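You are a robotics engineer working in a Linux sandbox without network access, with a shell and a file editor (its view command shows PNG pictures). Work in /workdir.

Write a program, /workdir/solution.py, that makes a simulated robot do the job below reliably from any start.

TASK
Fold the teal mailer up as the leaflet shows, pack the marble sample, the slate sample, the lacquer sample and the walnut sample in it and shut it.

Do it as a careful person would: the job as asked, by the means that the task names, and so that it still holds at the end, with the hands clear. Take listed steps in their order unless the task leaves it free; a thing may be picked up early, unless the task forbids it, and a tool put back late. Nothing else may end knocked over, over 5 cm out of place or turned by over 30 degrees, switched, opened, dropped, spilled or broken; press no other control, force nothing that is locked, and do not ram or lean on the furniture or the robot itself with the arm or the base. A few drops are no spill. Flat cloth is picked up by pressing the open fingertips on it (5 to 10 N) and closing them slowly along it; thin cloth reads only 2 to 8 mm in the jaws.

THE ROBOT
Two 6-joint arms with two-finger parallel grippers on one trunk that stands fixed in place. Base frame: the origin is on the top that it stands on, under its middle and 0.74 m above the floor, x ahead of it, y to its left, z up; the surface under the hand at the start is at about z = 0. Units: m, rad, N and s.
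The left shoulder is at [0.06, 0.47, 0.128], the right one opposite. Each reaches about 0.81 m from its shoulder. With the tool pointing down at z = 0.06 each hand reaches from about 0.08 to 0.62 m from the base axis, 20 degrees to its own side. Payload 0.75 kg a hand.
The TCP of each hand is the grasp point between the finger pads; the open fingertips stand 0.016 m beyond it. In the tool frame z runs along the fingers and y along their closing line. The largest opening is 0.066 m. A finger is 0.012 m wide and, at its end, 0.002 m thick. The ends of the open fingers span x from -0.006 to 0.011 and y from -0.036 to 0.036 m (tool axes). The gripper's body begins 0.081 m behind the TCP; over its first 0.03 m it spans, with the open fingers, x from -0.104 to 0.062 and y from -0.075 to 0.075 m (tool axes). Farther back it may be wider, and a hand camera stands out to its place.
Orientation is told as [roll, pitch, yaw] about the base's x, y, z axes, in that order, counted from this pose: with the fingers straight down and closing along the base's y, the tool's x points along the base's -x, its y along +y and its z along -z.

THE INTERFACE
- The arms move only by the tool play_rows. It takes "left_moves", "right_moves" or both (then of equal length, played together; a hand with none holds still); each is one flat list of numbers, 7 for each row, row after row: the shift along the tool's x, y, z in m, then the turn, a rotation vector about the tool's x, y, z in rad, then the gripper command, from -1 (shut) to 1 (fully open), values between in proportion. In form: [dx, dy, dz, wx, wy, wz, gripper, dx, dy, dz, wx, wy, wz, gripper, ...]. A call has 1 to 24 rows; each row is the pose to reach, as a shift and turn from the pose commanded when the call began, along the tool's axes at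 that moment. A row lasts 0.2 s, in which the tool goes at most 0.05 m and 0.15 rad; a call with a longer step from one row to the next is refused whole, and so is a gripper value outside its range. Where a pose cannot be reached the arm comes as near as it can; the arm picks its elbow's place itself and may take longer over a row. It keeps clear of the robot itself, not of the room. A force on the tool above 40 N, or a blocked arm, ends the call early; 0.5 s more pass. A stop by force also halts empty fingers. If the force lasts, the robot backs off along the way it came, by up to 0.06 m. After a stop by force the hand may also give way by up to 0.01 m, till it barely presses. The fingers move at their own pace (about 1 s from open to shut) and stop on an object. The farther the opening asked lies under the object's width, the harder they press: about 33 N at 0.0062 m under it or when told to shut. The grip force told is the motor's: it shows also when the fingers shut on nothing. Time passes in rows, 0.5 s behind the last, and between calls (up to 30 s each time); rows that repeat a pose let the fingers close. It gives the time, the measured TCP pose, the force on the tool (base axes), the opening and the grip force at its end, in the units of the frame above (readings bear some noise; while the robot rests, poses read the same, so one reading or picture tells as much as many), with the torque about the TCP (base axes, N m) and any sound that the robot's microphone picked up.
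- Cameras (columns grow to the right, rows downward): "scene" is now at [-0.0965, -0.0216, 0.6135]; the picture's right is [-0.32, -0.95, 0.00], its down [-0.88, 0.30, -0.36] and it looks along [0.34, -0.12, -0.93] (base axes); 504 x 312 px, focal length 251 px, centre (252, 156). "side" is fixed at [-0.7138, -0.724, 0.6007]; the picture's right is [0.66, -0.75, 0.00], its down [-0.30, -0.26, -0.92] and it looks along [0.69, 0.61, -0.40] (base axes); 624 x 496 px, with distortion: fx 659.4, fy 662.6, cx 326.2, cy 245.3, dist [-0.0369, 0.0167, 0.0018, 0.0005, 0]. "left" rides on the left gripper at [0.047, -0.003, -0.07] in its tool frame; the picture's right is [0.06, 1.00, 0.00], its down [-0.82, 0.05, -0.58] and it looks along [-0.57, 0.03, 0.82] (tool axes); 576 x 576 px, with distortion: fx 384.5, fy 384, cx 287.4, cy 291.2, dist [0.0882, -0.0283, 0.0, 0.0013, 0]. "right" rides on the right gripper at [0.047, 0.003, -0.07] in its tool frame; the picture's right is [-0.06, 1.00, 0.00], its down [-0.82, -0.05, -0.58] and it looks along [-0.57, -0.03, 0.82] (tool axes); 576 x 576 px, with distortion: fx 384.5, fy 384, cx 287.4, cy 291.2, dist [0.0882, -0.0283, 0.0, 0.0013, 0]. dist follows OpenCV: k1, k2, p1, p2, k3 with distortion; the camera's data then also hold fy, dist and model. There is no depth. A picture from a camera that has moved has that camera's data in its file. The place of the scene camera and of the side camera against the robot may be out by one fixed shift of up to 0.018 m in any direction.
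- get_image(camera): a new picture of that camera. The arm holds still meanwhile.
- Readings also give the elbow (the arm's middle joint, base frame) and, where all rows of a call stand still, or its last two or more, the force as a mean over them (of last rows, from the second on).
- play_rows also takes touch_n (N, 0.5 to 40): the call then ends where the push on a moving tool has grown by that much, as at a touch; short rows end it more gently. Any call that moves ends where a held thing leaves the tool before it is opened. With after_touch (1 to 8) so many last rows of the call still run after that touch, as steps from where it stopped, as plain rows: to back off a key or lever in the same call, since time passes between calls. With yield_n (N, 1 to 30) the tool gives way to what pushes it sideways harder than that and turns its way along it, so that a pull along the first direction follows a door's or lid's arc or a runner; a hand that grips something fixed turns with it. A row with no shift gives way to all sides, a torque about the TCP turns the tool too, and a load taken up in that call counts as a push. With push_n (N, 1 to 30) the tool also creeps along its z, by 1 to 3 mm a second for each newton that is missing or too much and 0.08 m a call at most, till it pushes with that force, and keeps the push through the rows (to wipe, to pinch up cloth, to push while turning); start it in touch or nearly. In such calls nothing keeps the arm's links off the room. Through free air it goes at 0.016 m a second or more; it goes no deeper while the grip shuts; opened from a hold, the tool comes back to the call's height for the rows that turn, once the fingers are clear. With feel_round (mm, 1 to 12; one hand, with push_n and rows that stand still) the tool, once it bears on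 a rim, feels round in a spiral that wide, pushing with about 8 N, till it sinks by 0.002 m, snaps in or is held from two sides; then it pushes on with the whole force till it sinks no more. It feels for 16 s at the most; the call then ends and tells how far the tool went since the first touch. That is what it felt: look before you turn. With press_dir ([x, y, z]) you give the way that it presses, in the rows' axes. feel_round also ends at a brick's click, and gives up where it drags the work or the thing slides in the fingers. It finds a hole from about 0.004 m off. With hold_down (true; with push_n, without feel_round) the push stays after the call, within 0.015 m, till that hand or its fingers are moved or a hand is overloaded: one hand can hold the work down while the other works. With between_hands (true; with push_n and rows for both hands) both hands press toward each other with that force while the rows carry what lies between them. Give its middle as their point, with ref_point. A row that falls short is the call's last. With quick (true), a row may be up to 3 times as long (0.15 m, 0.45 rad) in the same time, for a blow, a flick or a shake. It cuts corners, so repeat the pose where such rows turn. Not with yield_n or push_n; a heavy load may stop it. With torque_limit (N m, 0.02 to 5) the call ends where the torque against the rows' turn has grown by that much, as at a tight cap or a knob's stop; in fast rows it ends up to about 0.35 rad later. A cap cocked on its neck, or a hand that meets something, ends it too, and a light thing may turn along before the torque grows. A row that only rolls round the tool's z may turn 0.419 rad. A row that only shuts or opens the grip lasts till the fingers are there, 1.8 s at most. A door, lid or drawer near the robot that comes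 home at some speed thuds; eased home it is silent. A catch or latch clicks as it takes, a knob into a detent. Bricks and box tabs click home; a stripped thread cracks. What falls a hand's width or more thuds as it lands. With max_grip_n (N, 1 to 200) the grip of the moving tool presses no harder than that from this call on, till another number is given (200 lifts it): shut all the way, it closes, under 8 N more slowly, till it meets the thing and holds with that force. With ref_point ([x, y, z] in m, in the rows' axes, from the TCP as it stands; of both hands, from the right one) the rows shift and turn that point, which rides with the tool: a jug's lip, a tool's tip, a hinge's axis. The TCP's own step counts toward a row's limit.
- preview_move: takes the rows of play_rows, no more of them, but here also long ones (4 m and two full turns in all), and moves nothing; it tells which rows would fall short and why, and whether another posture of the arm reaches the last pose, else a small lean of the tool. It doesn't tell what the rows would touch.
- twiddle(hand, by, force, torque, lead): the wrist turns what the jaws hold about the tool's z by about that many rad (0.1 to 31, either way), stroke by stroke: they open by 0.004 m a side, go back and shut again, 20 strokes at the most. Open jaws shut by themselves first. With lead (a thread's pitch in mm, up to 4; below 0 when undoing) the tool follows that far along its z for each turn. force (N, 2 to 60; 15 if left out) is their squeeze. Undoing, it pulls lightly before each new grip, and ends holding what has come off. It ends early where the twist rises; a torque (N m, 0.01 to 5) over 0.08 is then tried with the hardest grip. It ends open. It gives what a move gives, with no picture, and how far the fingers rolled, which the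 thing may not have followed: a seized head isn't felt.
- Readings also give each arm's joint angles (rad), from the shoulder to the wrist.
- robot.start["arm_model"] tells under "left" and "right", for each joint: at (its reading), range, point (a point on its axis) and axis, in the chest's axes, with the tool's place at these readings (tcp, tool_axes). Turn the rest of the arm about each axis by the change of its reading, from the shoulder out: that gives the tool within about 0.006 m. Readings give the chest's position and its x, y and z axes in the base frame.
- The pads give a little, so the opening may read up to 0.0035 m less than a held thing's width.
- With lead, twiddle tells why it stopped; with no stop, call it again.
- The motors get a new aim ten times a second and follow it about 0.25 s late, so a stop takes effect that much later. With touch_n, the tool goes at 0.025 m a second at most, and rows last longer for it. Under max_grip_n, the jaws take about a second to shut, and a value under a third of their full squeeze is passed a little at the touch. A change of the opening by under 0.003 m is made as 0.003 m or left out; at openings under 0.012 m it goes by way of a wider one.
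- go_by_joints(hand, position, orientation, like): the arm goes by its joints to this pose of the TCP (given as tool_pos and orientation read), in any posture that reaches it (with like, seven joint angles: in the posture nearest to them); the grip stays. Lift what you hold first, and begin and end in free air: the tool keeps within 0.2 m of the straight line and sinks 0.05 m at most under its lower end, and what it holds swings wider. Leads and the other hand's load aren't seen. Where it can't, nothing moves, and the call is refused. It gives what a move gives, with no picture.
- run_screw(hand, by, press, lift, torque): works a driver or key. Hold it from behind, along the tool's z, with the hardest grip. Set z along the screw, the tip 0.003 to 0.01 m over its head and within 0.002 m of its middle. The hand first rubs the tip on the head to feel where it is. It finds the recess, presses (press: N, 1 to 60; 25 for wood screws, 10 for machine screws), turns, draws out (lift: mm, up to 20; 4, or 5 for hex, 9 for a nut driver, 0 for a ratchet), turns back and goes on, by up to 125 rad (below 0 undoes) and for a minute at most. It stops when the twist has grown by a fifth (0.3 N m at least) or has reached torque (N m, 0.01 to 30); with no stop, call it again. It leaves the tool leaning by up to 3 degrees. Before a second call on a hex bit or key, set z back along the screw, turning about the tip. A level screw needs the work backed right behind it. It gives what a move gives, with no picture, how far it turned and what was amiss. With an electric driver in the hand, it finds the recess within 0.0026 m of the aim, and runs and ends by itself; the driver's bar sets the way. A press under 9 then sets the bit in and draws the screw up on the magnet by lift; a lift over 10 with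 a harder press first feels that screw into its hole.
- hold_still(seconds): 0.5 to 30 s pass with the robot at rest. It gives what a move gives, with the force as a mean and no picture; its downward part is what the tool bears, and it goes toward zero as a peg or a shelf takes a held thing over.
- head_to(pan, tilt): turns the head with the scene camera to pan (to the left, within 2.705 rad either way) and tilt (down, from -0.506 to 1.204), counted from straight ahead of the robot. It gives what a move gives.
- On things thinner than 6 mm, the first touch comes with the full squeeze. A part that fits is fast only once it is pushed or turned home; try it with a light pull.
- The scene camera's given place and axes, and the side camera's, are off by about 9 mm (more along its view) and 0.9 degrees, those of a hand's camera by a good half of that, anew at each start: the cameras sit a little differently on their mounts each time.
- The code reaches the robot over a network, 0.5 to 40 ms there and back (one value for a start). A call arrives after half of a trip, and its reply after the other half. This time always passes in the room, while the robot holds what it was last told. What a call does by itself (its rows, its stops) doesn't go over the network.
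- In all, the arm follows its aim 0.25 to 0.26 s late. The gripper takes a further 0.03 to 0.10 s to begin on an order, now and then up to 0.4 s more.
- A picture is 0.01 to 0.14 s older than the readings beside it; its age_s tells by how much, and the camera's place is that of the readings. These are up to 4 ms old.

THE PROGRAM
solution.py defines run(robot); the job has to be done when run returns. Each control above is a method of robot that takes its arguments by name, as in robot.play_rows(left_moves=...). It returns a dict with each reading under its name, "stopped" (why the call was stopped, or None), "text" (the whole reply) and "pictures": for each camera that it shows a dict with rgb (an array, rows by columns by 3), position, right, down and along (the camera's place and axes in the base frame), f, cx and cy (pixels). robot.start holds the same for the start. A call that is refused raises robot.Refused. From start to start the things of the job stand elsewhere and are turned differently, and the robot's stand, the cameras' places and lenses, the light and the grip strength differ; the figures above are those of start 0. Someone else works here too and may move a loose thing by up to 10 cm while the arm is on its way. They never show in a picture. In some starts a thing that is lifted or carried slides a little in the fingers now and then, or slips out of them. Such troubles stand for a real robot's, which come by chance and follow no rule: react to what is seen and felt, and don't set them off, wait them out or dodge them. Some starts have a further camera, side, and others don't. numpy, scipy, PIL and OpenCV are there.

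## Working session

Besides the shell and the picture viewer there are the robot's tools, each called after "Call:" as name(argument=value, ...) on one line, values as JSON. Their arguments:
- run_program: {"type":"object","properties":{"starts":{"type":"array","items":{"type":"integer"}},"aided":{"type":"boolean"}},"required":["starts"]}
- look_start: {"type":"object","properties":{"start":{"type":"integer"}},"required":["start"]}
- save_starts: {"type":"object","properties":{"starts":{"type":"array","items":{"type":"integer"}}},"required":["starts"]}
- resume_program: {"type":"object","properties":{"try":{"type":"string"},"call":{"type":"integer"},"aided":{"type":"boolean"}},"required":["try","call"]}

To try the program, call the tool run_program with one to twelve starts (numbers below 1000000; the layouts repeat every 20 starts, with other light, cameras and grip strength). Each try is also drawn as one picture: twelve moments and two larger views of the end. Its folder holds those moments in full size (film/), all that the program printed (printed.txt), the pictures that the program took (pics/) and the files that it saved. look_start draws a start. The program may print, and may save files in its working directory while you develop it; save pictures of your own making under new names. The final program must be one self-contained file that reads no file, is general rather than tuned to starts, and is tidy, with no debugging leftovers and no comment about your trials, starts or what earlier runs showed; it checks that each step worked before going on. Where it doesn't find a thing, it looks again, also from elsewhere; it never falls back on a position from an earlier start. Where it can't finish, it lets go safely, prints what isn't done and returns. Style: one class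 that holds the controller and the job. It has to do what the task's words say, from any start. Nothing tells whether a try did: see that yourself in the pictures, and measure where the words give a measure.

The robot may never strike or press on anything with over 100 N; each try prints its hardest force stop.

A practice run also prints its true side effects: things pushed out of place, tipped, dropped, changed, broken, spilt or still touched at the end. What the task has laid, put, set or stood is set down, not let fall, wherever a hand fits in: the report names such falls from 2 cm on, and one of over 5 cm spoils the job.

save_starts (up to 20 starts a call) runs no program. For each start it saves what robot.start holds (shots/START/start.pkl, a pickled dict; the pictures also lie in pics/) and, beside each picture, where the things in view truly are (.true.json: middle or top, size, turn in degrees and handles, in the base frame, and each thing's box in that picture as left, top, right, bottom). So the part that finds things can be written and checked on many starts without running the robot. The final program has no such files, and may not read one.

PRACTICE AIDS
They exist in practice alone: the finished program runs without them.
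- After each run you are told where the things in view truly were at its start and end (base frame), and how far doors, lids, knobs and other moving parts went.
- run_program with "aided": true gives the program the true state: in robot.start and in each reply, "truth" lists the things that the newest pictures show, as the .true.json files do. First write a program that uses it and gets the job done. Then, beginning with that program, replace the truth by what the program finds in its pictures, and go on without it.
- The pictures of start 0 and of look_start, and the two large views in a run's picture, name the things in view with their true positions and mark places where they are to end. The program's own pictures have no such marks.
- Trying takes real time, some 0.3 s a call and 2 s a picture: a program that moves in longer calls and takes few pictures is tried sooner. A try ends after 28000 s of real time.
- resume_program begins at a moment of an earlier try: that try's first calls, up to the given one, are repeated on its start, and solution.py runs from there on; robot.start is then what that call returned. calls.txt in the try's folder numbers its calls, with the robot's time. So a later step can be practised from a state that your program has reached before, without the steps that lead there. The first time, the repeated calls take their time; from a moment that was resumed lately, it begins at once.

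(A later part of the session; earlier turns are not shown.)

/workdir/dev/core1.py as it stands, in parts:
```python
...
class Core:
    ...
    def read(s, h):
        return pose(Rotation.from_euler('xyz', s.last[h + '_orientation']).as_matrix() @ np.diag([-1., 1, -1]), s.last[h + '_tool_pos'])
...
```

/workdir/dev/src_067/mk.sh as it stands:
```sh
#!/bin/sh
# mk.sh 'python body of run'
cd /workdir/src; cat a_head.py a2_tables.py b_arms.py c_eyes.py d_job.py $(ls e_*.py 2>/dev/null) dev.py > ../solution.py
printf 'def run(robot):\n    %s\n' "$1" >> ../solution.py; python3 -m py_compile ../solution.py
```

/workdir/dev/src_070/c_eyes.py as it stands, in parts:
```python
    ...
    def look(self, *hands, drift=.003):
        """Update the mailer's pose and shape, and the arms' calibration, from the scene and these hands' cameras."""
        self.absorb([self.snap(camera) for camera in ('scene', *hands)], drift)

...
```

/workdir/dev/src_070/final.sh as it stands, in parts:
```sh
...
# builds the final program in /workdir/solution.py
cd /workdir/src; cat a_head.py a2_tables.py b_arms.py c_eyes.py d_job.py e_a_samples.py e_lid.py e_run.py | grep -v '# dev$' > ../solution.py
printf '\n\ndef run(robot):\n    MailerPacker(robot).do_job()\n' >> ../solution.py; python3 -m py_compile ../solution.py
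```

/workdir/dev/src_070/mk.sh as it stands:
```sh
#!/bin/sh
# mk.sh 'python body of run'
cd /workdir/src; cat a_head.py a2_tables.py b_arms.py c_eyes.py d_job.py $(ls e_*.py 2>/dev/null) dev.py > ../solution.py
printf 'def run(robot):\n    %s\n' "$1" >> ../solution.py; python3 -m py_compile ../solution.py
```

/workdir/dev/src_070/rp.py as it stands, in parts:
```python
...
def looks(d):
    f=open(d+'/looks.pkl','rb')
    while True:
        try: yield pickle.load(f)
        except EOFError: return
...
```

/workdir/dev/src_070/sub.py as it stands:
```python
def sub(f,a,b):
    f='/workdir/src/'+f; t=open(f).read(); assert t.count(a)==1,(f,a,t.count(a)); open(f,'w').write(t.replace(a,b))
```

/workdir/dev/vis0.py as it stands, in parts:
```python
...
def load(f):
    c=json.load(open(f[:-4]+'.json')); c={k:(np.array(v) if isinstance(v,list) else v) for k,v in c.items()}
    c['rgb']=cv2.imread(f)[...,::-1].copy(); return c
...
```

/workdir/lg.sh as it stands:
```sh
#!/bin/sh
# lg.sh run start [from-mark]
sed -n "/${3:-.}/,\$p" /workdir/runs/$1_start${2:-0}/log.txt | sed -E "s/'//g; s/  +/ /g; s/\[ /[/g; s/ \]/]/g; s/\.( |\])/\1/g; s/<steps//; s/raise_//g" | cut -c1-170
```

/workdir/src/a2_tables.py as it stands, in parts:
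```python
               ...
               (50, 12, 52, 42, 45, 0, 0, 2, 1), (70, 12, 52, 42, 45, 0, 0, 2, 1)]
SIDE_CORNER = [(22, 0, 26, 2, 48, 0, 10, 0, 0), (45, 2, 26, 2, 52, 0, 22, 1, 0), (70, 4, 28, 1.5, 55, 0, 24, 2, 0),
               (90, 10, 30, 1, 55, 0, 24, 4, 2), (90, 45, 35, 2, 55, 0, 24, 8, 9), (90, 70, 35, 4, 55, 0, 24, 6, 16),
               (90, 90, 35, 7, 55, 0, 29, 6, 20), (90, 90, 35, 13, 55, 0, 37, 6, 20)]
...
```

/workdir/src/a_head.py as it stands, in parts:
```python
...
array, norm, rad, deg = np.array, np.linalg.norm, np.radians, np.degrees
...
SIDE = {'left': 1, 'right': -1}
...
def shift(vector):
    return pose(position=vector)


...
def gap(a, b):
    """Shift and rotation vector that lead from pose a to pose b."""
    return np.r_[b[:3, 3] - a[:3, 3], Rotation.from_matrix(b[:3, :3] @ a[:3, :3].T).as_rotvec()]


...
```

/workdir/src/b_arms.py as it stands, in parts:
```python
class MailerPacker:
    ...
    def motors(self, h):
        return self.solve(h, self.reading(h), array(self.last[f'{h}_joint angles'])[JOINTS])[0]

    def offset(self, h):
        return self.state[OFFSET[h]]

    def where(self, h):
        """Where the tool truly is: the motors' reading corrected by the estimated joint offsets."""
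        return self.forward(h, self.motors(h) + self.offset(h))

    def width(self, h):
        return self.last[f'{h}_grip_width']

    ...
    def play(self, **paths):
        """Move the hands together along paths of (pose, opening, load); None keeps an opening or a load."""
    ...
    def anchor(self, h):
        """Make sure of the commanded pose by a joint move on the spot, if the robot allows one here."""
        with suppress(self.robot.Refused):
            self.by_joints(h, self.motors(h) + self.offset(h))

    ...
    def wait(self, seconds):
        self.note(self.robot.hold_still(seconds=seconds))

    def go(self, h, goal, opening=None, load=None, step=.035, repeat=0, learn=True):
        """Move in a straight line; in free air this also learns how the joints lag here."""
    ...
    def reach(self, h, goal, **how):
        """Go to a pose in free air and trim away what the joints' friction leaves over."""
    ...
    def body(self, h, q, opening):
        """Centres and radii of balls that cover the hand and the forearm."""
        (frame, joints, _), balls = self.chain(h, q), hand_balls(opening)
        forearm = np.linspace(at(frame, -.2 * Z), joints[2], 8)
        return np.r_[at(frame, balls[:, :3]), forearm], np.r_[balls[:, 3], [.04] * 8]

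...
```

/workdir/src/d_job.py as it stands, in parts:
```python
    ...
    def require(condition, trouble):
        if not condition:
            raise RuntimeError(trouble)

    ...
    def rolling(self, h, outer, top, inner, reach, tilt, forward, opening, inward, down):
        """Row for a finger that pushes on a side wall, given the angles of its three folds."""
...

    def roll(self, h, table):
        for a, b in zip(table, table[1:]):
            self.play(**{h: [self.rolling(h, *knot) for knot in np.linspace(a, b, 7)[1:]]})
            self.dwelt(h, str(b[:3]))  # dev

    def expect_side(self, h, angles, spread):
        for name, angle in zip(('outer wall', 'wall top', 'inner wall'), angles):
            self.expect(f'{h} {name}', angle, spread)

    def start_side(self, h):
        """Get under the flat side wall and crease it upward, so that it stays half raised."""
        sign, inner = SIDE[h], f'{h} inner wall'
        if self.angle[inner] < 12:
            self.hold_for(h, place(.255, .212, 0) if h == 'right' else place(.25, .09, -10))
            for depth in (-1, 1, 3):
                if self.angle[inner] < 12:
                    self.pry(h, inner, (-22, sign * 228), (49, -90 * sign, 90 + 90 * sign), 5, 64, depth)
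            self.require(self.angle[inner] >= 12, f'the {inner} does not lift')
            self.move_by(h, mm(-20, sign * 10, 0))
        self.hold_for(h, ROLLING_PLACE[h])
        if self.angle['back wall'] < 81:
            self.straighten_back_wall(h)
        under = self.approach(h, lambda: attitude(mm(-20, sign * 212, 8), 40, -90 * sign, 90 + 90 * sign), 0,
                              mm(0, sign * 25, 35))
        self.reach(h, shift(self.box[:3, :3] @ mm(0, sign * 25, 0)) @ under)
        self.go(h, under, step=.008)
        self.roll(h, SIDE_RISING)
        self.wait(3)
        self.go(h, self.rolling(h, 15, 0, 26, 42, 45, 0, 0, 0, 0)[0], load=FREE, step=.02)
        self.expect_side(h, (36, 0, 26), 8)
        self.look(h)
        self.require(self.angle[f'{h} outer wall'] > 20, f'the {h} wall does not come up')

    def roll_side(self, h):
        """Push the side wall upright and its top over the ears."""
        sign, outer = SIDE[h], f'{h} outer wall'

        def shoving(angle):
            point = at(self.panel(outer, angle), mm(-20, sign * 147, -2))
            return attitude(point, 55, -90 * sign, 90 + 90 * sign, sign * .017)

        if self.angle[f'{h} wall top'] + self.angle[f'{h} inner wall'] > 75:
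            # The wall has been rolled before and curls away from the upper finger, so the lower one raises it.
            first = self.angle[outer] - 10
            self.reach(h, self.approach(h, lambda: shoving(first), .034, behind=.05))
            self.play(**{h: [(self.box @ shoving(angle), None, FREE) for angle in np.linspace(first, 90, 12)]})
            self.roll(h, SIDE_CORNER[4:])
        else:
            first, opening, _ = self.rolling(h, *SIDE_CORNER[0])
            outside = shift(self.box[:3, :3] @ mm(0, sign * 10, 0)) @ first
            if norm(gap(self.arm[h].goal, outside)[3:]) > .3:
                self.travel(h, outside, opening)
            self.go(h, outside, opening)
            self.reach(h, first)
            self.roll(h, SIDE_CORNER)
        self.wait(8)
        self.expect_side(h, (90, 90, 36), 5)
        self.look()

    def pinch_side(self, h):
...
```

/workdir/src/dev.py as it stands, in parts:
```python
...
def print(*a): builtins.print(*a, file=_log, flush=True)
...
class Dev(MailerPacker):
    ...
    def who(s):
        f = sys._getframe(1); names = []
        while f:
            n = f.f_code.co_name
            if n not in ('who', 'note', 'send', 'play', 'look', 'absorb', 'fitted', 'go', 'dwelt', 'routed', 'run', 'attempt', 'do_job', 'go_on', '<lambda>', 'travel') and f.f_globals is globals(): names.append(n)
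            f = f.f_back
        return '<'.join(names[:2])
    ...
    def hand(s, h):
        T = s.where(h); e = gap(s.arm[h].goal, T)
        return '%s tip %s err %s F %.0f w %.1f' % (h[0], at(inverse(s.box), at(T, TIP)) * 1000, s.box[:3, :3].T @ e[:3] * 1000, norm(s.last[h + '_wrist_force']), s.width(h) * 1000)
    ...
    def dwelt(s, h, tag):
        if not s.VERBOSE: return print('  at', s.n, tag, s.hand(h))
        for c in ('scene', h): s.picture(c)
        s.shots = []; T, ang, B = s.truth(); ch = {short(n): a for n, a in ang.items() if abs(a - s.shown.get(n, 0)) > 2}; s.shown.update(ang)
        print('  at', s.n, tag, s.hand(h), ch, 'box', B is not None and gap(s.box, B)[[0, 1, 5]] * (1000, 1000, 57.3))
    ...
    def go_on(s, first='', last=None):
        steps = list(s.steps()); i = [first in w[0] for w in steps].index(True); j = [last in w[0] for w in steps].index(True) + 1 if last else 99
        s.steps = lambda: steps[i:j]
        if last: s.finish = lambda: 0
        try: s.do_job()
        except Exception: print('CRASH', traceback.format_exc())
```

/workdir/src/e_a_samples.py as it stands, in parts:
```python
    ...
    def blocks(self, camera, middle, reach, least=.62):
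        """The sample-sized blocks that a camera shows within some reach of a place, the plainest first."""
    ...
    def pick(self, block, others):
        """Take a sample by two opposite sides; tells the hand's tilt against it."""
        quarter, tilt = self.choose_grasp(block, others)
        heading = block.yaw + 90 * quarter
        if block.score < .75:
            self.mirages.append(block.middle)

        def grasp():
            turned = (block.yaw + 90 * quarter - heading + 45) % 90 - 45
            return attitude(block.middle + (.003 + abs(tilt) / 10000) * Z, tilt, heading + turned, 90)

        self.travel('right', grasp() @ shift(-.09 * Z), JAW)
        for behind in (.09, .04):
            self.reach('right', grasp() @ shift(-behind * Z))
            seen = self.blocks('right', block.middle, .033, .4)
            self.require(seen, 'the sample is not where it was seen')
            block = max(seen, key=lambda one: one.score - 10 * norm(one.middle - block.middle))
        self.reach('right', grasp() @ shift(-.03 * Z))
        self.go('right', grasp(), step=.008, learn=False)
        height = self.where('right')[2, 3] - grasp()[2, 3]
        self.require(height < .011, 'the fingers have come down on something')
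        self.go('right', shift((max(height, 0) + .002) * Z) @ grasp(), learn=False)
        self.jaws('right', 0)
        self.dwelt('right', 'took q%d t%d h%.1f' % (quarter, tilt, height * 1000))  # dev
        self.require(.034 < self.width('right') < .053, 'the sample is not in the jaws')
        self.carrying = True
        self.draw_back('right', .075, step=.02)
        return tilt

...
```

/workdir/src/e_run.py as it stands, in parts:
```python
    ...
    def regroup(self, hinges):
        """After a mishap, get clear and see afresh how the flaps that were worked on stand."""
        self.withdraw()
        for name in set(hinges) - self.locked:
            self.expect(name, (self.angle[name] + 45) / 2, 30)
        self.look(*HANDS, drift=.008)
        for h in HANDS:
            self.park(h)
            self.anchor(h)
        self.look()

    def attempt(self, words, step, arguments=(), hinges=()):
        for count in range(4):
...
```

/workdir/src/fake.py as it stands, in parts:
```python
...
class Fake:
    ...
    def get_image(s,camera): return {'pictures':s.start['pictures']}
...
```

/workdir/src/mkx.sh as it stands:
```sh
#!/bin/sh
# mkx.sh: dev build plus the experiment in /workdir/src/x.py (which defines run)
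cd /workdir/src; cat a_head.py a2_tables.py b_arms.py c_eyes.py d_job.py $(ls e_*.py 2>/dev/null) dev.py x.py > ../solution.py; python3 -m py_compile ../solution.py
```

```bash
cd /workdir/src; PYTHONPATH=. python3 - <<'E'
from sub import sub
sub('d_job.py', '''    def roll(self, h, table):
        for a, b in zip(table, table[1:]):
            self.play(**{h: [self.rolling(h, *knot) for knot in np.linspace(a, b, 7)[1:]]})
            self.dwelt(h, str(b[:3]))  # dev
''', '''    def roll(self, h, table, heed=0.):
        """Lead the finger through a table; till the wall is upright, make good a share of the height that it lacks."""
        lift = 0.
        for a, b in zip(table, table[1:]):
            rows = [self.rolling(h, *knot) for knot in np.linspace(a, b, 7)[1:]]
            self.play(**{h: [(shift(lift * Z) @ goal, opening, load) for goal, opening, load in rows]})
            self.dwelt(h, str(b[:3]) + ' lift %.1f' % (lift * 1000))  # dev
            if b[0] < 90:
                lift += heed * (rows[-1][0][2, 3] - .0007 - self.where(h)[2, 3])
''')
sub('d_job.py', '''        sign, outer = SIDE[h], f'{h} outer wall'

        def shoving(angle):''', '''        sign, outer, before = SIDE[h], f'{h} outer wall', self.box

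        def shoving(angle):''')
sub('d_job.py', '''            self.roll(h, SIDE_CORNER)
        self.wait(8)
        self.expect_side(h, (90, 90, 36), 5)
        self.look()
''', '''            self.roll(h, SIDE_CORNER, .7)
        self.wait(8)
        self.expect_side(h, (90, 90, 36), 5)
        self.look()
        self.require(norm(gap(before, self.box)[:2]) < .012, f'the {h} wall shoves the mailer instead of bending')
''')
sub('e_run.py', '''            self.anchor(h)
        self.look()
''', '''            self.anchor(h)
        self.look()
        self.require(self.agreement['scene'] > .4, 'the mailer is not to be seen')
''')
sub('e_a_samples.py', '''        for behind in (.09, .04):
            self.reach('right', grasp() @ shift(-behind * Z))
            seen = self.blocks('right', block.middle, .033, .4)
''', '''        for behind, within in ((.09, .06), (.04, .015)):
            self.reach('right', grasp() @ shift(-behind * Z))
            seen = self.blocks('right', block.middle, .033, .4)
            seen = [one for one in seen if norm(one.middle - block.middle) < within]
''')
E
grep -h "regroup" ../runs/0[78]*/log.txt | grep '^L' | grep -oE ' s[0-9]+' | tr -d ' s' | sort -n | tr '\n' ' '
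```

```text
0 0 0 0 0 12 69 73 77 78 78 79 79 79 80 80 80 81 81 81 82 82 83 84 84 84 84 84 84 85 85 86 
```

```bash
cd /workdir/src; ./mk.sh "Dev(robot).go_on()"; OMP_NUM_THREADS=1 timeout 500 python3 fake.py 5 2>&1 | tail -5 | cut -c1-200; ./mk.sh "Dev(robot,('081_start125','fold_in_the_right_ears')).go_on('right wall','right wall')"
```

```text
Trying to shut the lid: the lid does not stay shut.
JOINTS by_joints<anchor [ 0.1 -0.4  2.   0.   1.5  0.1]
Trying to shut the lid: the lid does not stay shut.
Not done: shut the lid.
time 1095
```

Call:
resume_program(try="081_start125", call=289, aided=true)

```text
start 125: the program ran to its end; ended at 541 s after 91 calls; force stops 0; side effects: mailer front is still touched; picture: runs/082_start125/film.png
truly, at the start (base frame, m): teal mailer middle [0.035, 0.182, 0.002], turned -72.0 degrees; marble sample middle [0.161, -0.223, 0.014], turned 9.0 degrees; teal mailer inside top [0.039, 0.183, 0.003], turned -72.0 degrees; slate sample middle [0.229, -0.121, 0.014], turned 9.0 degrees; lacquer sample middle [0.239, -0.215, 0.014], turned 3.0 degrees; walnut sample middle [0.151, -0.129, 0.014], turned 3.0 degrees; blue pyjama top middle [0.324, -0.4, 0.029], its own corners (two of the hem, then the upper outer ends) [[0.372, -0.42, 0.002], [0.306, -0.414, 0.001], [0.238, -0.42, 0.001], [0.389, -0.362, 0.001]], the middle of its top edge [0.269, -0.385, 0.022], 20% lying open; teal mailer right lid wing middle [0.246, 0.134, 0.002], turned to 0.0 degrees (shut 90.0, open 0.0); mailer leaflet middle [0.544, 0.041, 0.133], turned -90.0 degrees; teal mailer tuck flap middle [0.294, 0.266, 0.002], turned to -0.0 degrees (shut 90.0, open 0.0); teal mailer right back ear middle [0.16, 0.094,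 0.002], turned to 0.0 degrees (shut 90.0, open 0.0); teal mailer lid middle [0.211, 0.239, 0.002], turned to -0.0 degrees (shut 90.0, open 0.0); teal mailer back wall middle [0.124, 0.21, 0.002], turned to -0.0 degrees (shut 90.0, open 0.0); sample board middle [0.195, -0.172, 0.005], turned 6.0 degrees; teal mailer right wall top middle [0.086, 0.025, 0.002], turned to 0.0 degrees (shut 90.0, open 0.0); teal mailer right inner wall middle [0.097, -0.008, 0.002], turned to 0.0 degrees (shut 90.0, open 0.0)
truly, at the end (base frame, m): teal mailer middle [0.273, 0.191, 0.002], turned -89.0 degrees; marble sample middle [0.161, -0.222, 0.014], turned 9.0 degrees; teal mailer inside top [0.277, 0.191, 0.003], turned -89.0 degrees; slate sample middle [0.231, -0.102, 0.014], turned 8.0 degrees; lacquer sample middle [0.239, -0.214, 0.014], turned 3.0 degrees; walnut sample middle [0.151, -0.129, 0.014], turned 3.0 degrees; teal mailer right wall top middle [0.274, 0.096, 0.065], turned to 79.8 degrees (shut 90.0, open 0.0); teal mailer front wall middle [0.211, 0.19, 0.033], turned to 88.5 degrees (shut 90.0, open 0.0); teal mailer left front ear middle [0.204, 0.312, 0.032], turned to -11.9 degrees (shut 90.0, open 0.0); teal mailer right front ear middle [0.239, 0.096, 0.032], turned to 89.5 degrees (shut 90.0, open 0.0); teal mailer right inner wall middle [0.274, 0.1, 0.035], turned to 99.4 degrees (shut 90.0, open 0.0); teal mailer right outer wall middle [0.274, 0.092, 0.033], turned to 89.6 degrees (shut 90.0, open 0.0); teal mailer right back ear middle [0.309, 0.096, 0.033], turned to 89.5 degrees (shut 90.0, open 0.0); teal mailer left outer wall middle [0.272, 0.321, 0.002], turned to 0.7 degrees (shut 90.0, open 0.0); teal mailer right lid wing middle [0.339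, 0.081, 0.126], turned to 1.4 degrees (shut 90.0, open 0.0); teal mailer left wall top middle [0.272, 0.356, 0.002], turned to -0.0 degrees (shut 90.0, open 0.0)
truly, parts that move: teal mailer right lid wing turns from 90 (shut) to 0 (open) degrees: 0 at the start, 0 to 5.9 on the way, 1.4 at the end; teal mailer tuck flap turns from 90 (shut) to 0 (open) degrees: -0 at the start, -1.3 to 0.3 on the way, -1.3 at the end; teal mailer right back ear turns from 90 (shut) to 0 (open) degrees: 0 at the start, -35.8 to 153 on the way, 89.5 at the end; teal mailer lid turns from 90 (shut) to 0 (open) degrees: -0 at the start, -6.4 to 1.5 on the way, 1.5 at the end; teal mailer back wall turns from 90 (shut) to 0 (open) degrees: -0 at the start, -0 to 149.6 on the way, 87.6 at the end; teal mailer right wall top turns from 90 (shut) to 0 (open) degrees: 0 at the start, 0 to 96.8 on the way, 79.8 at the end; teal mailer right inner wall turns from 90 (shut) to 0 (open) degrees: 0 at the start, 0 to 122.6 on the way, 99.4 at the end; teal mailer right outer wall turns from 90 (shut) to 0 (open) degrees: 0 at the start, -0.1 to 91.2 on the way, 89.6 at the end
```

```bash
cd /workdir; ./lg.sh 082 125 | tail -32; ./lg.sh 081 125 | grep -nE "^B|sample|!!|route" | head; grep -o "slate sample middle [^;]*" runs/081_start125/*.txt | head
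```

```text
L 310 pry<start_side [254 210 0] e [-0.6 -0.8 -0.2] s72 r80 riwa 25(-3) rfe 91(-8) 
L 315 carry<hold_for [272 191 -1] e [0.6 0.4 -0.2] s76 rfe 91(-8) 
L 322 approach<straighten_back_wall [271 190 0] e [-0.9 0.4 -0.3] s72 r70 rfe 91(-7) 
L 328 straighten_back_wall<start_side [271 191 0] e [-0.4 0.9 -0.2] s76 r82 bwa 89(+1) 
L 332 approach<start_side [271 190 -1] e [-0.5 0.4 -0.3] s75 r80 
 at 338 (0, 6, 42) lift 0.0 r tip [-18.1 -203.4 29.7] err [0 -0.7 -3.2] F 3 w 0.0
 at 339 (20, 11, 50) lift 0.0 r tip [-18.5 -172.9 66.3] err [-0.3 -1.2 -3.5] F 7 w 0.0
 at 340 (50, 12, 52) lift 0.0 r tip [-18 -127.8 89.3] err [0.2 -1.5 -5.4] F 8 w 0.0
 at 341 (70, 12, 52) lift 0.0 r tip [-18.2 -93.3 93.6] err [-0 -0.6 -5.1] F 7 w 0.0
L 345 start_side<fold_side [272 190 -1] e [0.2 0.3 -0.4] s80 r77 riwa 32(-3) rowa 32(-0) rfe 91(-6) 
 at 354 (45, 2, 26) lift 0.0 r tip [-23.4 -154.6 38.6] err [-3.8 1.8 -5.1] F 2 w 21.6
 at 355 (70, 4, 28) lift 3.1 r tip [-23.7 -130.3 55] err [-3.6 -0.4 -7.1] F 6 w 24.2
 at 356 (90, 10, 30) lift 5.4 r tip [-22.7 -107.1 60.2] err [-2.6 -2.4 -8.2] F 18 w 24.0
 at 357 (90, 45, 35) lift 5.4 r tip [-20.2 -102.1 59.4] err [-0 -3.2 -7.1] F 25 w 24.4
 at 358 (90, 70, 35) lift 5.4 r tip [-19.6 -96.6 56.3] err [0.5 -1.9 -6.2] F 16 w 26.6
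 at 359 (90, 90, 35) lift 5.4 r tip [-19.9 -92.4 52.7] err [0 0.9 -2.4] F 21 w 31.9
 at 360 (90, 90, 35) lift 5.4 r tip [-20.1 -91 49] err [-0.2 -0.3 0.6] F 26 w 37.6
L 362 roll_side<fold_side [274 192 1] e [0.4 -0.3 -0.3] s87 rwat 75(+15) rowa 91(-4) rfe 110(-27) riwa 39(-3) rbe 114(-29) 
 at 363 (90, 89, 37) lift 0.0 r tip [-23.6 -90.1 47.3] err [-6.1 0.6 -3.4] F 11 w 26.0
 at 364 (90, 88, 42) lift 0.0 r tip [-22.1 -86.6 40.1] err [-9.1 1.3 -9.2] F 17 w 26.4
 at 365 (90, 88, 50) lift 0.0 r tip [-17.5 -80.7 22.3] err [-6.7 0.6 -10.9] F 14 w 36.7
 at 366 (90, 90, 68) lift 0.0 r tip [-17.4 -86.9 21.3] err [-7.4 1.8 -11.3] F 12 w 24.9
 !! 368 reach<pinch_side stopped in row 1 (right hand): the held thing left the tool
 at 371 trimmed r tip [-12.5 -88.3 32.5] err [-2.9 0.4 -0.1] F 15 w 22.9
 at 372 pinched r tip [-12.9 -92.8 38] err [-3.3 2.3 2.3] F 15 w 13.6
 at 373 level r tip [-14.2 -95.8 36] err [-4.5 -0.6 3.5] F 19 w 8.4
 !! 374 pinch_side<fold_side heard: click, click
 at 374 dragged r tip [-12.9 -95.4 29.5] err [-3 -0.3 7] F 19 w 9.0
L 378 fold_side [274 191 0] e [1.1 -0.3 -0.3] s77 r91 rwat 80(+2) rfe 90(+1) riwa 99(-1) rbe 90(+0) 
MARK fold_the_right_wall call 379 t 539.7
MARK take_the_hands_away call 380 t 540.7
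The mailer is packed and shut.
84: !! 356 roll<roll_side stopped in row 6 (right hand): the force on the tool passed its limit at 40 N (the readings are from after the stop)
87: !! 359 roll<roll_side stopped in row 3 (right hand): the force on the tool passed its limit at 40 N (the readings are from after the stop)
88: !! 360 roll<roll_side stopped in row 3 (right hand): the force on the tool passed its limit at 40 N (the readings are from after the stop)
95: !! 370 reach<pinch_side stopped in row 1 (right hand): the force on the tool passed its limit at 43 N (the readings are from after the stop)
98: route park<regroup left cost 1.0 ends 19 50
101: !! 387 approach<grip_front_wall left hand short: row 12 (row 12: the arm would meet the robots body; short by 0.014 m and 0.105 rad)
106: !! 401 approach<grip_front_wall left hand short: row 20 (row 20: the arm would meet the robots body; short by 0.009 m and 0.052 rad)
111: !! 416 approach<grip_front_wall left hand short: row 13 (row 13: the arm would meet the robots body; short by 0.013 m and 0.105 rad)
115:Not done: fold the right wall; fold in the left ears; fold the left wall; bring the mailer to the samples; pack the marble sample; pack the slate sample; pack the lacquer
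```

```bash
cd /workdir; cat > /tmp/moved.py <<'E'
import sys,glob,pickle,numpy as np,re
for run in sys.argv[1:]:
  for d in sorted(glob.glob('/workdir/runs/%s_start*'%run)):
    marks=re.findall(r'MARK (\w+)',open(d+'/log.txt').read()); prev={}; out=''
    for m in marks:
        if m.startswith('pack'): break
        T=pickle.load(open(d+'/state_%s.pkl'%m,'rb'))['T']
        for n,t in T.items():
            if n.endswith('sample') or n=='sample board':
                c=np.array(t['centre'])*1000
                if n in prev and np.linalg.norm(c-prev[n])>1.9: out+=' | %s %s %s by %s'%(m,n[:6],prev[n][:2].round(),(c-prev[n]).round())
                prev[n]=c
    near=[ (n[0],tuple(int(v) for v in c[:2])) for n,c in prev.items() if n!='sample board' and 195<c[0]<300 and c[1]>-200]
    print(d[14:],near,out)
E
python3 /tmp/moved.py 070 081
```

```text
070_start0 [] 
070_start10 [] 
070_start11 [] 
070_start13 [] 
070_start14 [] 
070_start15 [] 
070_start16 [] 
070_start17 [] 
070_start18 [('l', (246, -118))]  | fold_the_right_wall lacque [ 247. -134.] by [-1. 16.  0.]
070_start19 [] 
070_start8 [] 
070_start9 [] 
081_start111 [] 
081_start112 [] 
081_start113 [] 
081_start116 [] 
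081_start120 [] 
081_start121 [] 
081_start123 [('s', (235, -127))]  | fold_the_right_wall slate  [ 233. -138.] by [ 2. 11.  0.]
081_start125 [('s', (235, -105))]  | fold_the_right_wall slate  [ 229. -121.] by [ 6. 16.  0.]
081_start128 [] 
081_start135 [] 
081_start137 [] 
081_start138 [('l', (250, -136))]  | fold_the_right_wall lacque [ 247. -134.] by [ 3. -2.  0.]
```

```bash
cd /workdir/src; cat > x.py <<'E'
class Ex(Dev):
    def send(s, rows):
        r = Dev.send(s, rows)
        if 'right' in rows[0] and s.who().split('<')[0] not in ('carry',):
            T = {t['name']: t for c in ('scene', 'left') for t in s.robot.get_image(camera=c).get('truth', [])}
            q = s.motors('right') + s.offset('right'); P, R = s.body('right', q, s.width('right')); i = (P[8:, 2] - R[8:]).argmin() + 8
            print('   >', s.n, s.who(), T.get('slate sample', {}).get('centre'), s.hand('right'), 'low', (P[i] - R[i] * Z) * 1000)
        return r
    def pinch_side(s, h): raise SystemExit
def run(robot):
    try: Ex(robot, ('081_start125', 'fold_in_the_right_ears')).go_on('right wall', 'right wall')
    except SystemExit: pass
E
./mkx.sh
```

```text
(no output)
```

Call:
resume_program(try="081_start125", call=289, aided=true)

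```text
start 125: the program ran to its end; ended at 530 s after 182 calls; force stops 1, the hardest at 40 N; side effects: mailer front is still touched; mailer right side is still touched; mailer right inner is still touched; picture: runs/083_start125/film.png
truly, at the start (base frame, m): teal mailer middle [0.035, 0.182, 0.002], turned -72.0 degrees; marble sample middle [0.161, -0.223, 0.014], turned 9.0 degrees; teal mailer inside top [0.039, 0.183, 0.003], turned -72.0 degrees; slate sample middle [0.229, -0.121, 0.014], turned 9.0 degrees; lacquer sample middle [0.239, -0.215, 0.014], turned 3.0 degrees; walnut sample middle [0.151, -0.129, 0.014], turned 3.0 degrees; blue pyjama top middle [0.324, -0.4, 0.029], its own corners (two of the hem, then the upper outer ends) [[0.372, -0.42, 0.002], [0.306, -0.414, 0.001], [0.238, -0.42, 0.001], [0.389, -0.362, 0.001]], the middle of its top edge [0.269, -0.385, 0.022], 20% lying open; teal mailer right lid wing middle [0.246, 0.134, 0.002], turned to 0.0 degrees (shut 90.0, open 0.0); mailer leaflet middle [0.544, 0.041, 0.133], turned -90.0 degrees; teal mailer tuck flap middle [0.294, 0.266, 0.002], turned to -0.0 degrees (shut 90.0, open 0.0); teal mailer right back ear middle [0.16, 0.094, 0.002], turned to 0.0 degrees (shut 90.0, open 0.0); teal mailer lid middle [0.211, 0.239, 0.002], turned to -0.0 degrees (shut 90.0, open 0.0); teal mailer back wall middle [0.124, 0.21, 0.002], turned to -0.0 degrees (shut 90.0, open 0.0); sample board middle [0.195, -0.172, 0.005], turned 6.0 degrees; teal mailer right wall top middle [0.086, 0.025, 0.002], turned to 0.0 degrees (shut 90.0, open 0.0); teal mailer right inner wall middle [0.097, -0.008, 0.002], turned to 0.0 degrees (shut 90.0, open 0.0)
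truly, at the end (base frame, m): teal mailer middle [0.274, 0.194, 0.002], turned -89.0 degrees; marble sample middle [0.161, -0.222, 0.014], turned 9.0 degrees; slate sample middle [0.23, -0.105, 0.014], turned 8.0 degrees; lacquer sample middle [0.239, -0.214, 0.014], turned 3.0 degrees; walnut sample middle [0.151, -0.129, 0.014], turned 3.0 degrees; teal mailer right inner wall middle [0.276, 0.115, 0.036], turned to 65.9 degrees (shut 90.0, open 0.0); teal mailer right wall top middle [0.276, 0.1, 0.064], turned to 91.9 degrees (shut 90.0, open 0.0); teal mailer right front ear middle [0.242, 0.099, 0.032], turned to 90.3 degrees (shut 90.0, open 0.0); teal mailer right outer wall middle [0.276, 0.096, 0.033], turned to 90.2 degrees (shut 90.0, open 0.0); teal mailer right back ear middle [0.312, 0.1, 0.033], turned to 89.8 degrees (shut 90.0, open 0.0); teal mailer front wall middle [0.212, 0.193, 0.033], turned to 88.8 degrees (shut 90.0, open 0.0); teal mailer left front ear middle [0.204, 0.314, 0.032], turned to -11.9 degrees (shut 90.0, open 0.0); teal mailer left outer wall middle [0.271, 0.324, 0.002], turned to 0.6 degrees (shut 90.0, open 0.0); teal mailer right lid wing middle [0.342, 0.085, 0.125], turned to 1.4 degrees (shut 90.0, open 0.0); teal mailer back wall middle [0.337, 0.196, 0.033], turned to 87.5 degrees (shut 90.0, open 0.0); teal mailer left wall top middle [0.271, 0.359, 0.002], turned to -0.0 degrees (shut 90.0, open 0.0)
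truly, parts that move: teal mailer right lid wing turns from 90 (shut) to 0 (open) degrees: 0 at the start, 0 to 5.7 on the way, 1.4 at the end; teal mailer tuck flap turns from 90 (shut) to 0 (open) degrees: -0 at the start, -0 to -0 on the way, -0 at the end; teal mailer right back ear turns from 90 (shut) to 0 (open) degrees: 0 at the start, 0 to 111.5 on the way, 89.8 at the end; teal mailer lid turns from 90 (shut) to 0 (open) degrees: -0 at the start, -0.2 to 1.5 on the way, 1.5 at the end; teal mailer back wall turns from 90 (shut) to 0 (open) degrees: -0 at the start, -0 to 89.1 on the way, 87.5 at the end; teal mailer right wall top turns from 90 (shut) to 0 (open) degrees: 0 at the start, -1 to 91.9 on the way, 91.9 at the end; teal mailer right inner wall turns from 90 (shut) to 0 (open) degrees: 0 at the start, 0 to 66.4 on the way, 65.9 at the end; teal mailer front wall turns from 90 (shut) to 0 (open) degrees: 89.4 at the start, 88.8 to 92.2 on the way, 88.8 at the end
```

```bash
cd /workdir; ./lg.sh 083 125 | grep '>' | cut -c1-150
```

```text
 > 293 approach<pry [0.229, -0.121, 0.014] r tip [-23.5 -220.6 53.6] err [-1.4 -2.8 -7] F 7 w 65.6 low [227.6 -124.9 49.7]
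 > 296 reach<bear [0.229, -0.121, 0.014] r tip [-22.3 -222 33.8] err [-0.2 -4.3 -3.8] F 3 w 65.6 low [228 -126.2 29.4]
 > 297 reach<bear [0.229, -0.121, 0.014] r tip [-19.9 -219 34.4] err [2 -1.2 -3.2] F 5 w 65.6 low [230 -123.2 29.8]
 > 298 reach<bear [0.229, -0.121, 0.014] r tip [-21.8 -218.5 34.4] err [0.2 -0.7 -3.2] F 3 w 65.6 low [229.1 -122.6 30.1]
 > 299 reach<bear [0.229, -0.121, 0.014] r tip [-22.1 -215.4 36.4] err [-0.1 2.2 -1.3] F 3 w 65.6 low [228.1 -119.8 30.8]
 > 300 bear<bear [0.229, -0.121, 0.014] r tip [-23 -218.8 26.6] err [-1 -1.1 2] F 24 w 64.7 low [227.7 -123.1 21.4]
 > 301 lean_on<bear [0.229, -0.121, 0.014] r tip [-22.9 -219 26.5] err [0 -0.2 -0.1] F 12 w 64.2 low [227.4 -123.3 21.1]
 > 302 pry<start_side [0.229, -0.121, 0.014] r tip [-20.4 -212.3 27.3] err [1.6 0.3 0.6] F 8 w 65.1 low [229.7 -116.8 21.2]
 > 303 pry<start_side [0.229, -0.121, 0.014] r tip [-20.3 -211.3 27.4] err [1.7 -0.7 0.6] F 22 w 65.3 low [229.8 -115.8 21.2]
 > 304 pry<start_side [0.229, -0.121, 0.014] r tip [-19.5 -210.4 27.5] err [2.4 -1.8 0.7] F 25 w 66.0 low [230.2 -114.9 21.2]
 > 305 pry<start_side [0.229, -0.121, 0.014] r tip [-19.6 -210.1 27.4] err [2.4 -3.5 0.7] F 30 w 66.0 low [230.3 -114.6 21.4]
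 > 306 pry<start_side [0.229, -0.121, 0.014] r tip [-15.9 -203.2 50.2] err [6.1 -30 -30.1] F 19 w 66.0 low [233.6 -107.2 47.8]
 > 307 pry<start_side [0.229, -0.121, 0.014] r tip [-13.7 -175.5 82.4] err [8.2 -2.6 1.7] F 18 w 64.9 low [236.1 -80.2 76]
 > 308 move_by<pry [0.229, -0.121, 0.014] r tip [-24.9 -198.5 73] err [-2.8 -0.3 -7.5] F 6 w 65.6 low [226.2 -102.6 68.7]
 > 311 move_by<start_side [0.229, -0.121, 0.014] r tip [-50.8 -210.8 72.5] err [-1.9 1.1 -7.6] F 6 w 65.6 low [207.5 -111.3 68.8]
 > 320 approach<straighten_back_wall [0.229, -0.121, 0.014] r tip [-6.1 -194.7 528.2] err [-110.3 -21.2 400.9] F 3 w 0.0 low [71 -454.5 393.3]
 > 321 approach<straighten_back_wall [0.229, -0.121, 0.014] r tip [110.8 -179.5 106.3] err [-2.8 -2.7 -8.5] F 2 w 0.0 low [346.4 -101.4 77.2]
 > 324 straighten_back_wall<start_side [0.229, -0.121, 0.014] r tip [110.6 -122.9 102.6] err [-3.5 -1 -12] F 7 w 0.0 low [346.6 -44.3 73.6]
 > 325 straighten_back_wall<start_side [0.229, -0.121, 0.014] r tip [65.7 -123.2 112.5] err [2.4 -2.2 -12.9] F 7 w 0.0 low [300.9 -43.5 84.1]
 > 326 straighten_back_wall<start_side [0.229, -0.121, 0.014] r tip [93 -121.2 116.7] err [-4.2 0.3 -4.2] F 5 w 0.0 low [330 -42.4 86.2]
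 > 327 move_by<straighten_back_wall [0.229, -0.121, 0.014] r tip [96.3 -161.4 115.7] err [-1.2 0.2 -5.2] F 7 w 0.0 low [331.8 -82.5 85.5]
 > 330 approach<start_side [0.229, -0.121, 0.014] r tip [82.5 -159.9 207.9] err [96 70.8 154.7] F 6 w 0.0 low [347 -137.1 127]
 > 331 approach<start_side [0.229, -0.121, 0.014] r tip [-22 -237.5 40.1] err [-1.9 -0.5 -2.9] F 2 w 0.0 low [246.5 -154.8 52.2]
 > 334 reach<start_side [0.229, -0.121, 0.014] r tip [-22.8 -236 4.2] err [-2.7 1.1 -3.7] F 3 w 0.0 low [245.3 -153.4 16.9]
 > 335 reach<start_side [0.229, -0.121, 0.014] r tip [-23.1 -238.6 1.7] err [-3 -1.5 -6.2] F 5 w 0.0 low [244.3 -156 14.6]
 > 336 reach<start_side [0.229, -0.121, 0.014] r tip [-18.9 -237.8 6.1] err [1.1 -0.9 -1.9] F 3 w 0.0 low [247.8 -155.7 17.7]
 > 337 reach<start_side [0.229, -0.121, 0.014] r tip [-17.9 -237.1 8.3] err [2.1 -0 0.3] F 3 w 0.0 low [249.1 -154.8 20.6]
 > 338 start_side<fold_side [0.229, -0.121, 0.014] r tip [-17.7 -223.2 2.1] err [2.3 -11 -5.8] F 24 w 0.0 low [249.3 -140.5 15.7]
 > 339 roll<start_side [0.229, -0.121, 0.014] r tip [-15.6 -203.6 29.5] err [2.5 -0.9 -3.4] F 4 w 0.0 low [251 -124 32.3]
 > 340 roll<start_side [0.229, -0.121, 0.014] r tip [-17.3 -172.6 67.5] err [0.8 -1 -2.4] F 7 w 0.0 low [250.7 -93.2 69.5]
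 > 341 roll<start_side [0.229, -0.121, 0.014] r tip [-20.4 -126.8 89.8] err [-2.1 -0.5 -5] F 8 w 0.0 low [249.5 -47.2 92.5]
 > 342 roll<start_side [0.229, -0.121, 0.014] r tip [-21.2 -93 94] err [-3 -0.3 -4.8] F 7 w 0.0 low [249.4 -13.4 96.4]
 > 344 start_side<fold_side [0.229, -0.121, 0.014] r tip [-20.7 -202.8 35.9] err [-2.4 0.3 -4.7] F 6 w 0.0 low [247.7 -123.1 38.9]
 > 350 roll_side<fold_side [0.231, -0.115, 0.014] r tip [-17.8 -186.5 19.9] err [0.8 2.5 4.6] F 14 w 9.9 low [253.7 -108 14.8]
 > 351 reach<roll_side [0.233, -0.107, 0.014] r tip [-14.9 -178.3 19.7] err [3.6 0.7 4.4] F 16 w 9.9 low [256 -99.7 14.8]
 > 352 reach<roll_side [0.233, -0.107, 0.014] r tip [-15.3 -177.5 18.8] err [3.3 1.6 3.7] F 18 w 9.9 low [256.3 -98.8 14.7]
 > 353 reach<roll_side [0.233, -0.106, 0.014] r tip [-15.4 -176.7 19.1] err [3.1 2.4 4] F 19 w 9.9 low [256.1 -98.1 14.6]
 > 354 reach<roll_side [0.233, -0.106, 0.014] r tip [-15.9 -176.3 19.1] err [2.6 2.7 3.9] F 16 w 9.9 low [255.9 -97.7 14.6]
 > 355 roll<roll_side [0.23, -0.105, 0.014] r tip [-25.1 -155.9 36.7] err [-5.5 0.6 -7] F 2 w 21.6 low [248.3 -77.8 27.1]
 > 356 roll<roll_side [0.23, -0.105, 0.014] r tip [-25.5 -130.1 57.8] err [-5.3 -0.2 -5.6] F 7 w 24.2 low [248.5 -52.6 42.1]
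 > 357 roll<roll_side [0.23, -0.105, 0.014] r tip [-25.1 -106.1 62] err [-5 -1.5 -5.8] F 16 w 24.2 low [248.6 -28.7 45.9]
 > 358 roll<roll_side [0.23, -0.105, 0.014] r tip [-24.2 -100.2 60] err [-4 -1.4 -6.1] F 19 w 24.9 low [249.6 -22.7 43.6]
 > 359 roll<roll_side [0.23, -0.105, 0.014] r tip [-23.7 -96.6 56.7] err [-3.5 -2 -5.4] F 29 w 25.5 low [250.7 -19.2 40.7]
 > 360 roll<roll_side [0.23, -0.105, 0.014] r tip [-22.7 -96.9 56] err [-2.6 -3.6 1.4] F 5 w 28.6 low [252.3 -19.4 39.1]
 > 361 roll<roll_side [0.23, -0.105, 0.014] r tip [-22.7 -96.5 55.4] err [-2.6 -3.2 0.9] F 29 w 28.6 low [252.1 -19 39]
 > 362 roll<roll_side [0.23, -0.105, 0.014] r tip [-21.1 -90.1 44.3] err [-1.2 0.6 -3.4] F 8 w 36.7 low [252.4 -12.6 28.9]
 > 365 roll<fold_side [0.23, -0.105, 0.014] r tip [-25.2 -90.1 45.7] err [-7.8 0.7 -4.8] F 8 w 26.4 low [242.3 -4.7 59]
 > 366 roll<fold_side [0.23, -0.105, 0.014] r tip [-22.7 -86.2 47.2] err [-9.7 1.7 -2.2] F 13 w 26.4 low [187.3 86.6 93.4]
 > 367 roll<fold_side [0.23, -0.105, 0.014] r tip [-15.8 -78.9 35.5] err [-5.2 2.3 2.3] F 10 w 38.5 low [186.4 108.1 76.3]
 > 368 roll<fold_side [0.23, -0.105, 0.014] r tip [-15 -87.1 34.1] err [-5.2 1.6 1.5] F 10 w 23.3 low [187.1 104.6 74.9]
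 > 369 roll<fold_side [0.23, -0.105, 0.014] r tip [-15.1 -86.5 33.6] err [-5.4 2 1] F 14 w 23.5 low [186.9 103.8 74.3]
```

```bash
cd /workdir; python3 - <<'E'
import pickle,glob,numpy as np
for h in ('right','left'):
  out=[]
  for d in sorted(glob.glob('runs/081_start*')+glob.glob('runs/070_start*')):
    f=open(d+'/looks.pkl','rb')
    while True:
        try: L=pickle.load(f)
        except EOFError: break
        if L['who'].startswith('start_side') and L['shots'][-1][1]==h:
            names=list(L['prior']['angle']); est=dict(zip(names,np.degrees(L['post'][33:49]))); T=L['truth'][0]
            out.append(' '.join('%.0f/%.0f'%(T.get(h+' '+n,np.nan),est[h+' '+n]) for n in ('outer wall','wall top','inner wall')))
  print(h,' | '.join(out))
E
```

```text
right 41/39 1/2 26/27 | 35/33 1/5 33/31 | 33/32 1/4 33/31 | 27/27 1/6 38/31 | 32/33 1/1 35/32 | 31/32 1/2 34/30 | 0/1 -2/-12 2/16 | 26/26 1/5 38/31 | 37/37 1/1 24/25 | 34/33 1/4 32/30 | 39/41 1/0 29/27 | 28/29 1/5 34/28 | 28/27 1/4 36/31 | 30/28 1/5 34/29 | 30/30 1/3 34/30 | 29/29 1/4 35/30 | 32/32 1/4 33/30 | 33/32 1/5 35/31 | 28/29 1/4 37/30 | 37/37 1/1 24/25 | 28/28 1/4 37/30 | 32/31 1/3 32/29 | 32/31 1/3 31/29 | 31/31 1/2 34/31 | 31/30 1/3 35/33
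left 33/34 1/2 33/28 | 37/37 1/2 32/27 | 31/32 1/2 35/29 | 29/29 1/6 36/27 | 32/32 1/3 36/29 | 30/32 1/1 34/27 | 37/37 1/0 31/26 | 32/34 1/2 34/27 | 33/31 1/6 34/29 | 30/30 1/2 34/29 | 35/35 1/1 31/26 | 31/31 1/5 35/26 | 35/36 1/0 32/27 | 32/35 1/-1 34/27 | 26/27 1/3 37/30 | 33/32 1/4 33/28 | 37/36 1/3 33/28 | 31/31 1/3 35/29 | 31/32 1/2 34/28 | 33/32 1/3 34/28 | 37/36 1/2 31/27 | 38/39 1/-2 24/22
```

```bash
cd /workdir/src; PYTHONPATH=. python3 - <<'E'
from sub import sub
sub('a2_tables.py', "SIDE_CORNER = [(22, 0, 26, 2, 48, 0, 10, 0, 0),", "SIDE_CORNER = [(27, 1, 31, 2, 46, 0, 10, 0, 0),")
sub('d_job.py', "self.go(h, under, step=.008)", "self.go(h, under, step=.008, learn=False)")
E
cat > x.py <<'E'
def run(robot):
    Dev(robot, ('081_start125', 'fold_in_the_right_ears')).go_on('right wall', 'right wall')
E
./mkx.sh
```

```text
(no output)
```

Call:
resume_program(try="081_start125", call=289, aided=true)

```text
start 125: the program ran to its end; ended at 542 s after 93 calls; force stops 0; side effects: mailer front is still touched; picture: runs/084_start125/film.png
truly, at the start (base frame, m): teal mailer middle [0.035, 0.182, 0.002], turned -72.0 degrees; marble sample middle [0.161, -0.223, 0.014], turned 9.0 degrees; teal mailer inside top [0.039, 0.183, 0.003], turned -72.0 degrees; slate sample middle [0.229, -0.121, 0.014], turned 9.0 degrees; lacquer sample middle [0.239, -0.215, 0.014], turned 3.0 degrees; walnut sample middle [0.151, -0.129, 0.014], turned 3.0 degrees; blue pyjama top middle [0.324, -0.4, 0.029], its own corners (two of the hem, then the upper outer ends) [[0.372, -0.42, 0.002], [0.306, -0.414, 0.001], [0.238, -0.42, 0.001], [0.389, -0.362, 0.001]], the middle of its top edge [0.269, -0.385, 0.022], 20% lying open; teal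 mailer right lid wing middle [0.246, 0.134, 0.002], turned to 0.0 degrees (shut 90.0, open 0.0); mailer leaflet middle [0.544, 0.041, 0.133], turned -90.0 degrees; teal mailer tuck flap middle [0.294, 0.266, 0.002], turned to -0.0 degrees (shut 90.0, open 0.0); teal mailer right back ear middle [0.16, 0.094, 0.002], turned to 0.0 degrees (shut 90.0, open 0.0); teal mailer lid middle [0.211, 0.239, 0.002], turned to -0.0 degrees (shut 90.0, open 0.0); teal mailer back wall middle [0.124, 0.21, 0.002], turned to -0.0 degrees (shut 90.0, open 0.0); sample board middle [0.195, -0.172, 0.005], turned 6.0 degrees; teal mailer right wall top middle [0.086, 0.025, 0.002], turned to 0.0 degrees (shut 90.0, open 0.0); teal mailer right inner wall middle [0.097, -0.008, 0.002], turned to 0.0 degrees (shut 90.0, open 0.0)
truly, at the end (base frame, m): teal mailer middle [0.272, 0.191, 0.002], turned -91.0 degrees; marble sample middle [0.161, -0.223, 0.014], turned 9.0 degrees; teal mailer inside top [0.276, 0.191, 0.003], turned -91.0 degrees; slate sample middle [0.229, -0.122, 0.014], turned 9.0 degrees; lacquer sample middle [0.239, -0.215, 0.014], turned 3.0 degrees; walnut sample middle [0.151, -0.129, 0.014], turned 3.0 degrees; teal mailer right wall top middle [0.271, 0.096, 0.065], turned to 79.7 degrees (shut 90.0, open 0.0); teal mailer front wall middle [0.21, 0.192, 0.033], turned to 88.4 degrees (shut 90.0, open 0.0); teal mailer left front ear middle [0.206, 0.314, 0.032], turned to -11.9 degrees (shut 90.0, open 0.0); teal mailer right front ear middle [0.236, 0.096, 0.033], turned to 89.5 degrees (shut 90.0, open 0.0); teal mailer right inner wall middle [0.271, 0.1, 0.035], turned to 99.5 degrees (shut 90.0, open 0.0); teal mailer right outer wall middle [0.271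, 0.092, 0.033], turned to 89.6 degrees (shut 90.0, open 0.0); teal mailer right back ear middle [0.306, 0.095, 0.033], turned to 89.5 degrees (shut 90.0, open 0.0); teal mailer left outer wall middle [0.274, 0.321, 0.002], turned to 0.6 degrees (shut 90.0, open 0.0); teal mailer right lid wing middle [0.336, 0.08, 0.125], turned to 1.3 degrees (shut 90.0, open 0.0); teal mailer left wall top middle [0.274, 0.356, 0.002], turned to -0.0 degrees (shut 90.0, open 0.0)
truly, parts that move: teal mailer right lid wing turns from 90 (shut) to 0 (open) degrees: 0 at the start, 0 to 5.9 on the way, 1.3 at the end; teal mailer tuck flap turns from 90 (shut) to 0 (open) degrees: -0 at the start, -0 to -0 on the way, -0 at the end; teal mailer right back ear turns from 90 (shut) to 0 (open) degrees: 0 at the start, 0 to 110.5 on the way, 89.5 at the end; teal mailer lid turns from 90 (shut) to 0 (open) degrees: -0 at the start, -0.2 to 1.5 on the way, 1.5 at the end; teal mailer back wall turns from 90 (shut) to 0 (open) degrees: -0 at the start, -0 to 89.1 on the way, 87.6 at the end; teal mailer right wall top turns from 90 (shut) to 0 (open) degrees: 0 at the start, -1.1 to 98 on the way, 79.7 at the end; teal mailer right inner wall turns from 90 (shut) to 0 (open) degrees: 0 at the start, 0 to 124.1 on the way, 99.5 at the end; teal mailer front wall turns from 90 (shut) to 0 (open) degrees: 89.4 at the start, 87.5 to 92.2 on the way, 88.4 at the end
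```

```bash
cd /workdir; ./lg.sh 084 125 | tail -24 | cut -c1-150
```

```text
L 346 start_side<fold_side [271 190 -1] e [0 -1.2 -0.5] s77 r92 riwa 36(-6) rowa 27(+1) rfe 91(-7) 
 at 355 (45, 2, 26) lift 0.0 r tip [-19.3 -156.3 45.3] err [0.1 -0.1 1.5] F 3 w 21.3
 at 356 (70, 4, 28) lift -1.5 r tip [-18.2 -130.6 59.7] err [1.7 -0.9 2] F 8 w 24.4
 at 357 (90, 10, 30) lift -2.3 r tip [-18.8 -105.6 61.8] err [1.1 -1.2 1] F 17 w 24.2
 at 358 (90, 45, 35) lift -2.3 r tip [-18.7 -99.3 59] err [1.3 -0.7 -0] F 19 w 25.3
 at 359 (90, 70, 35) lift -2.3 r tip [-18.4 -96.4 56.4] err [1.6 -1.8 1.4] F 31 w 26.0
 at 360 (90, 90, 35) lift -2.3 r tip [-18.6 -92.4 52.2] err [1.3 0.8 4.7] F 23 w 31.5
 at 361 (90, 90, 35) lift -2.3 r tip [-19.5 -90.4 37.8] err [0.4 0.3 -2.8] F 18 w 40.0
L 363 roll_side<fold_side [272 190 -1] e [0.9 -0.3 -0.3] s86 rowa 89(-1) rwat 98(-8) rfe 90(-6) riwa 45(-9) rbe 90(-5) 
 !! 364 roll<fold_side stopped in row 6 (right hand): the held thing left the tool
 at 365 (90, 89, 37) lift 0.0 r tip [-21.1 -92.2 42.9] err [-3.8 -1.4 -7.6] F 6 w 24.0
 at 366 (90, 88, 42) lift 0.0 r tip [-18.6 -86.9 45.1] err [-5.6 0.7 -4.3] F 14 w 26.2
 at 367 (90, 88, 50) lift 0.0 r tip [-12.7 -78.1 37.6] err [-2.1 3 4.4] F 13 w 38.1
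 !! 368 roll<fold_side stopped in row 6 (right hand): the held thing left the tool
 at 369 (90, 90, 68) lift 0.0 r tip [-12.6 -85.9 35.1] err [-2.8 2.5 2.5] F 13 w 22.2
 at 373 trimmed r tip [-11.9 -87.8 33] err [-2.3 0.9 0.4] F 9 w 22.4
 at 374 pinched r tip [-12.3 -91.6 38.6] err [-2.7 3.5 2.9] F 17 w 13.6
 at 375 level r tip [-14.5 -94.4 36.6] err [-4.8 0.7 4.1] F 20 w 8.6
 !! 376 pinch_side<fold_side heard: click, click
 at 376 dragged r tip [-13.4 -94.3 30.7] err [-3.6 0.6 8.2] F 19 w 9.0
L 380 fold_side [273 190 -1] e [0.9 -0.6 -0.3] s77 r87 rwat 80(+2) riwa 100(-2) 
MARK fold_the_right_wall call 381 t 541.0
MARK take_the_hands_away call 382 t 542.0
The mailer is packed and shut.
```

```bash
cd /workdir/src; cat > x.py <<'E'
class Ex(Dev):
    bad = 1; low = 0
    def rolling(s, *a):
        g, o, l = Dev.rolling(s, *a); return shift(-s.low * Z) @ g, o, l
    def roll(s, h, table, heed=0.):
        if heed and s.bad:
            s.bad = 0; s.low = .009; heed = 0
        try: Dev.roll(s, h, table, heed)
        finally: s.low = 0
def run(robot):
    Ex(robot, ('081_start125', 'fold_in_the_right_ears')).go_on('right wall', 'right wall')
E
./mkx.sh
```

```text
(no output)
```

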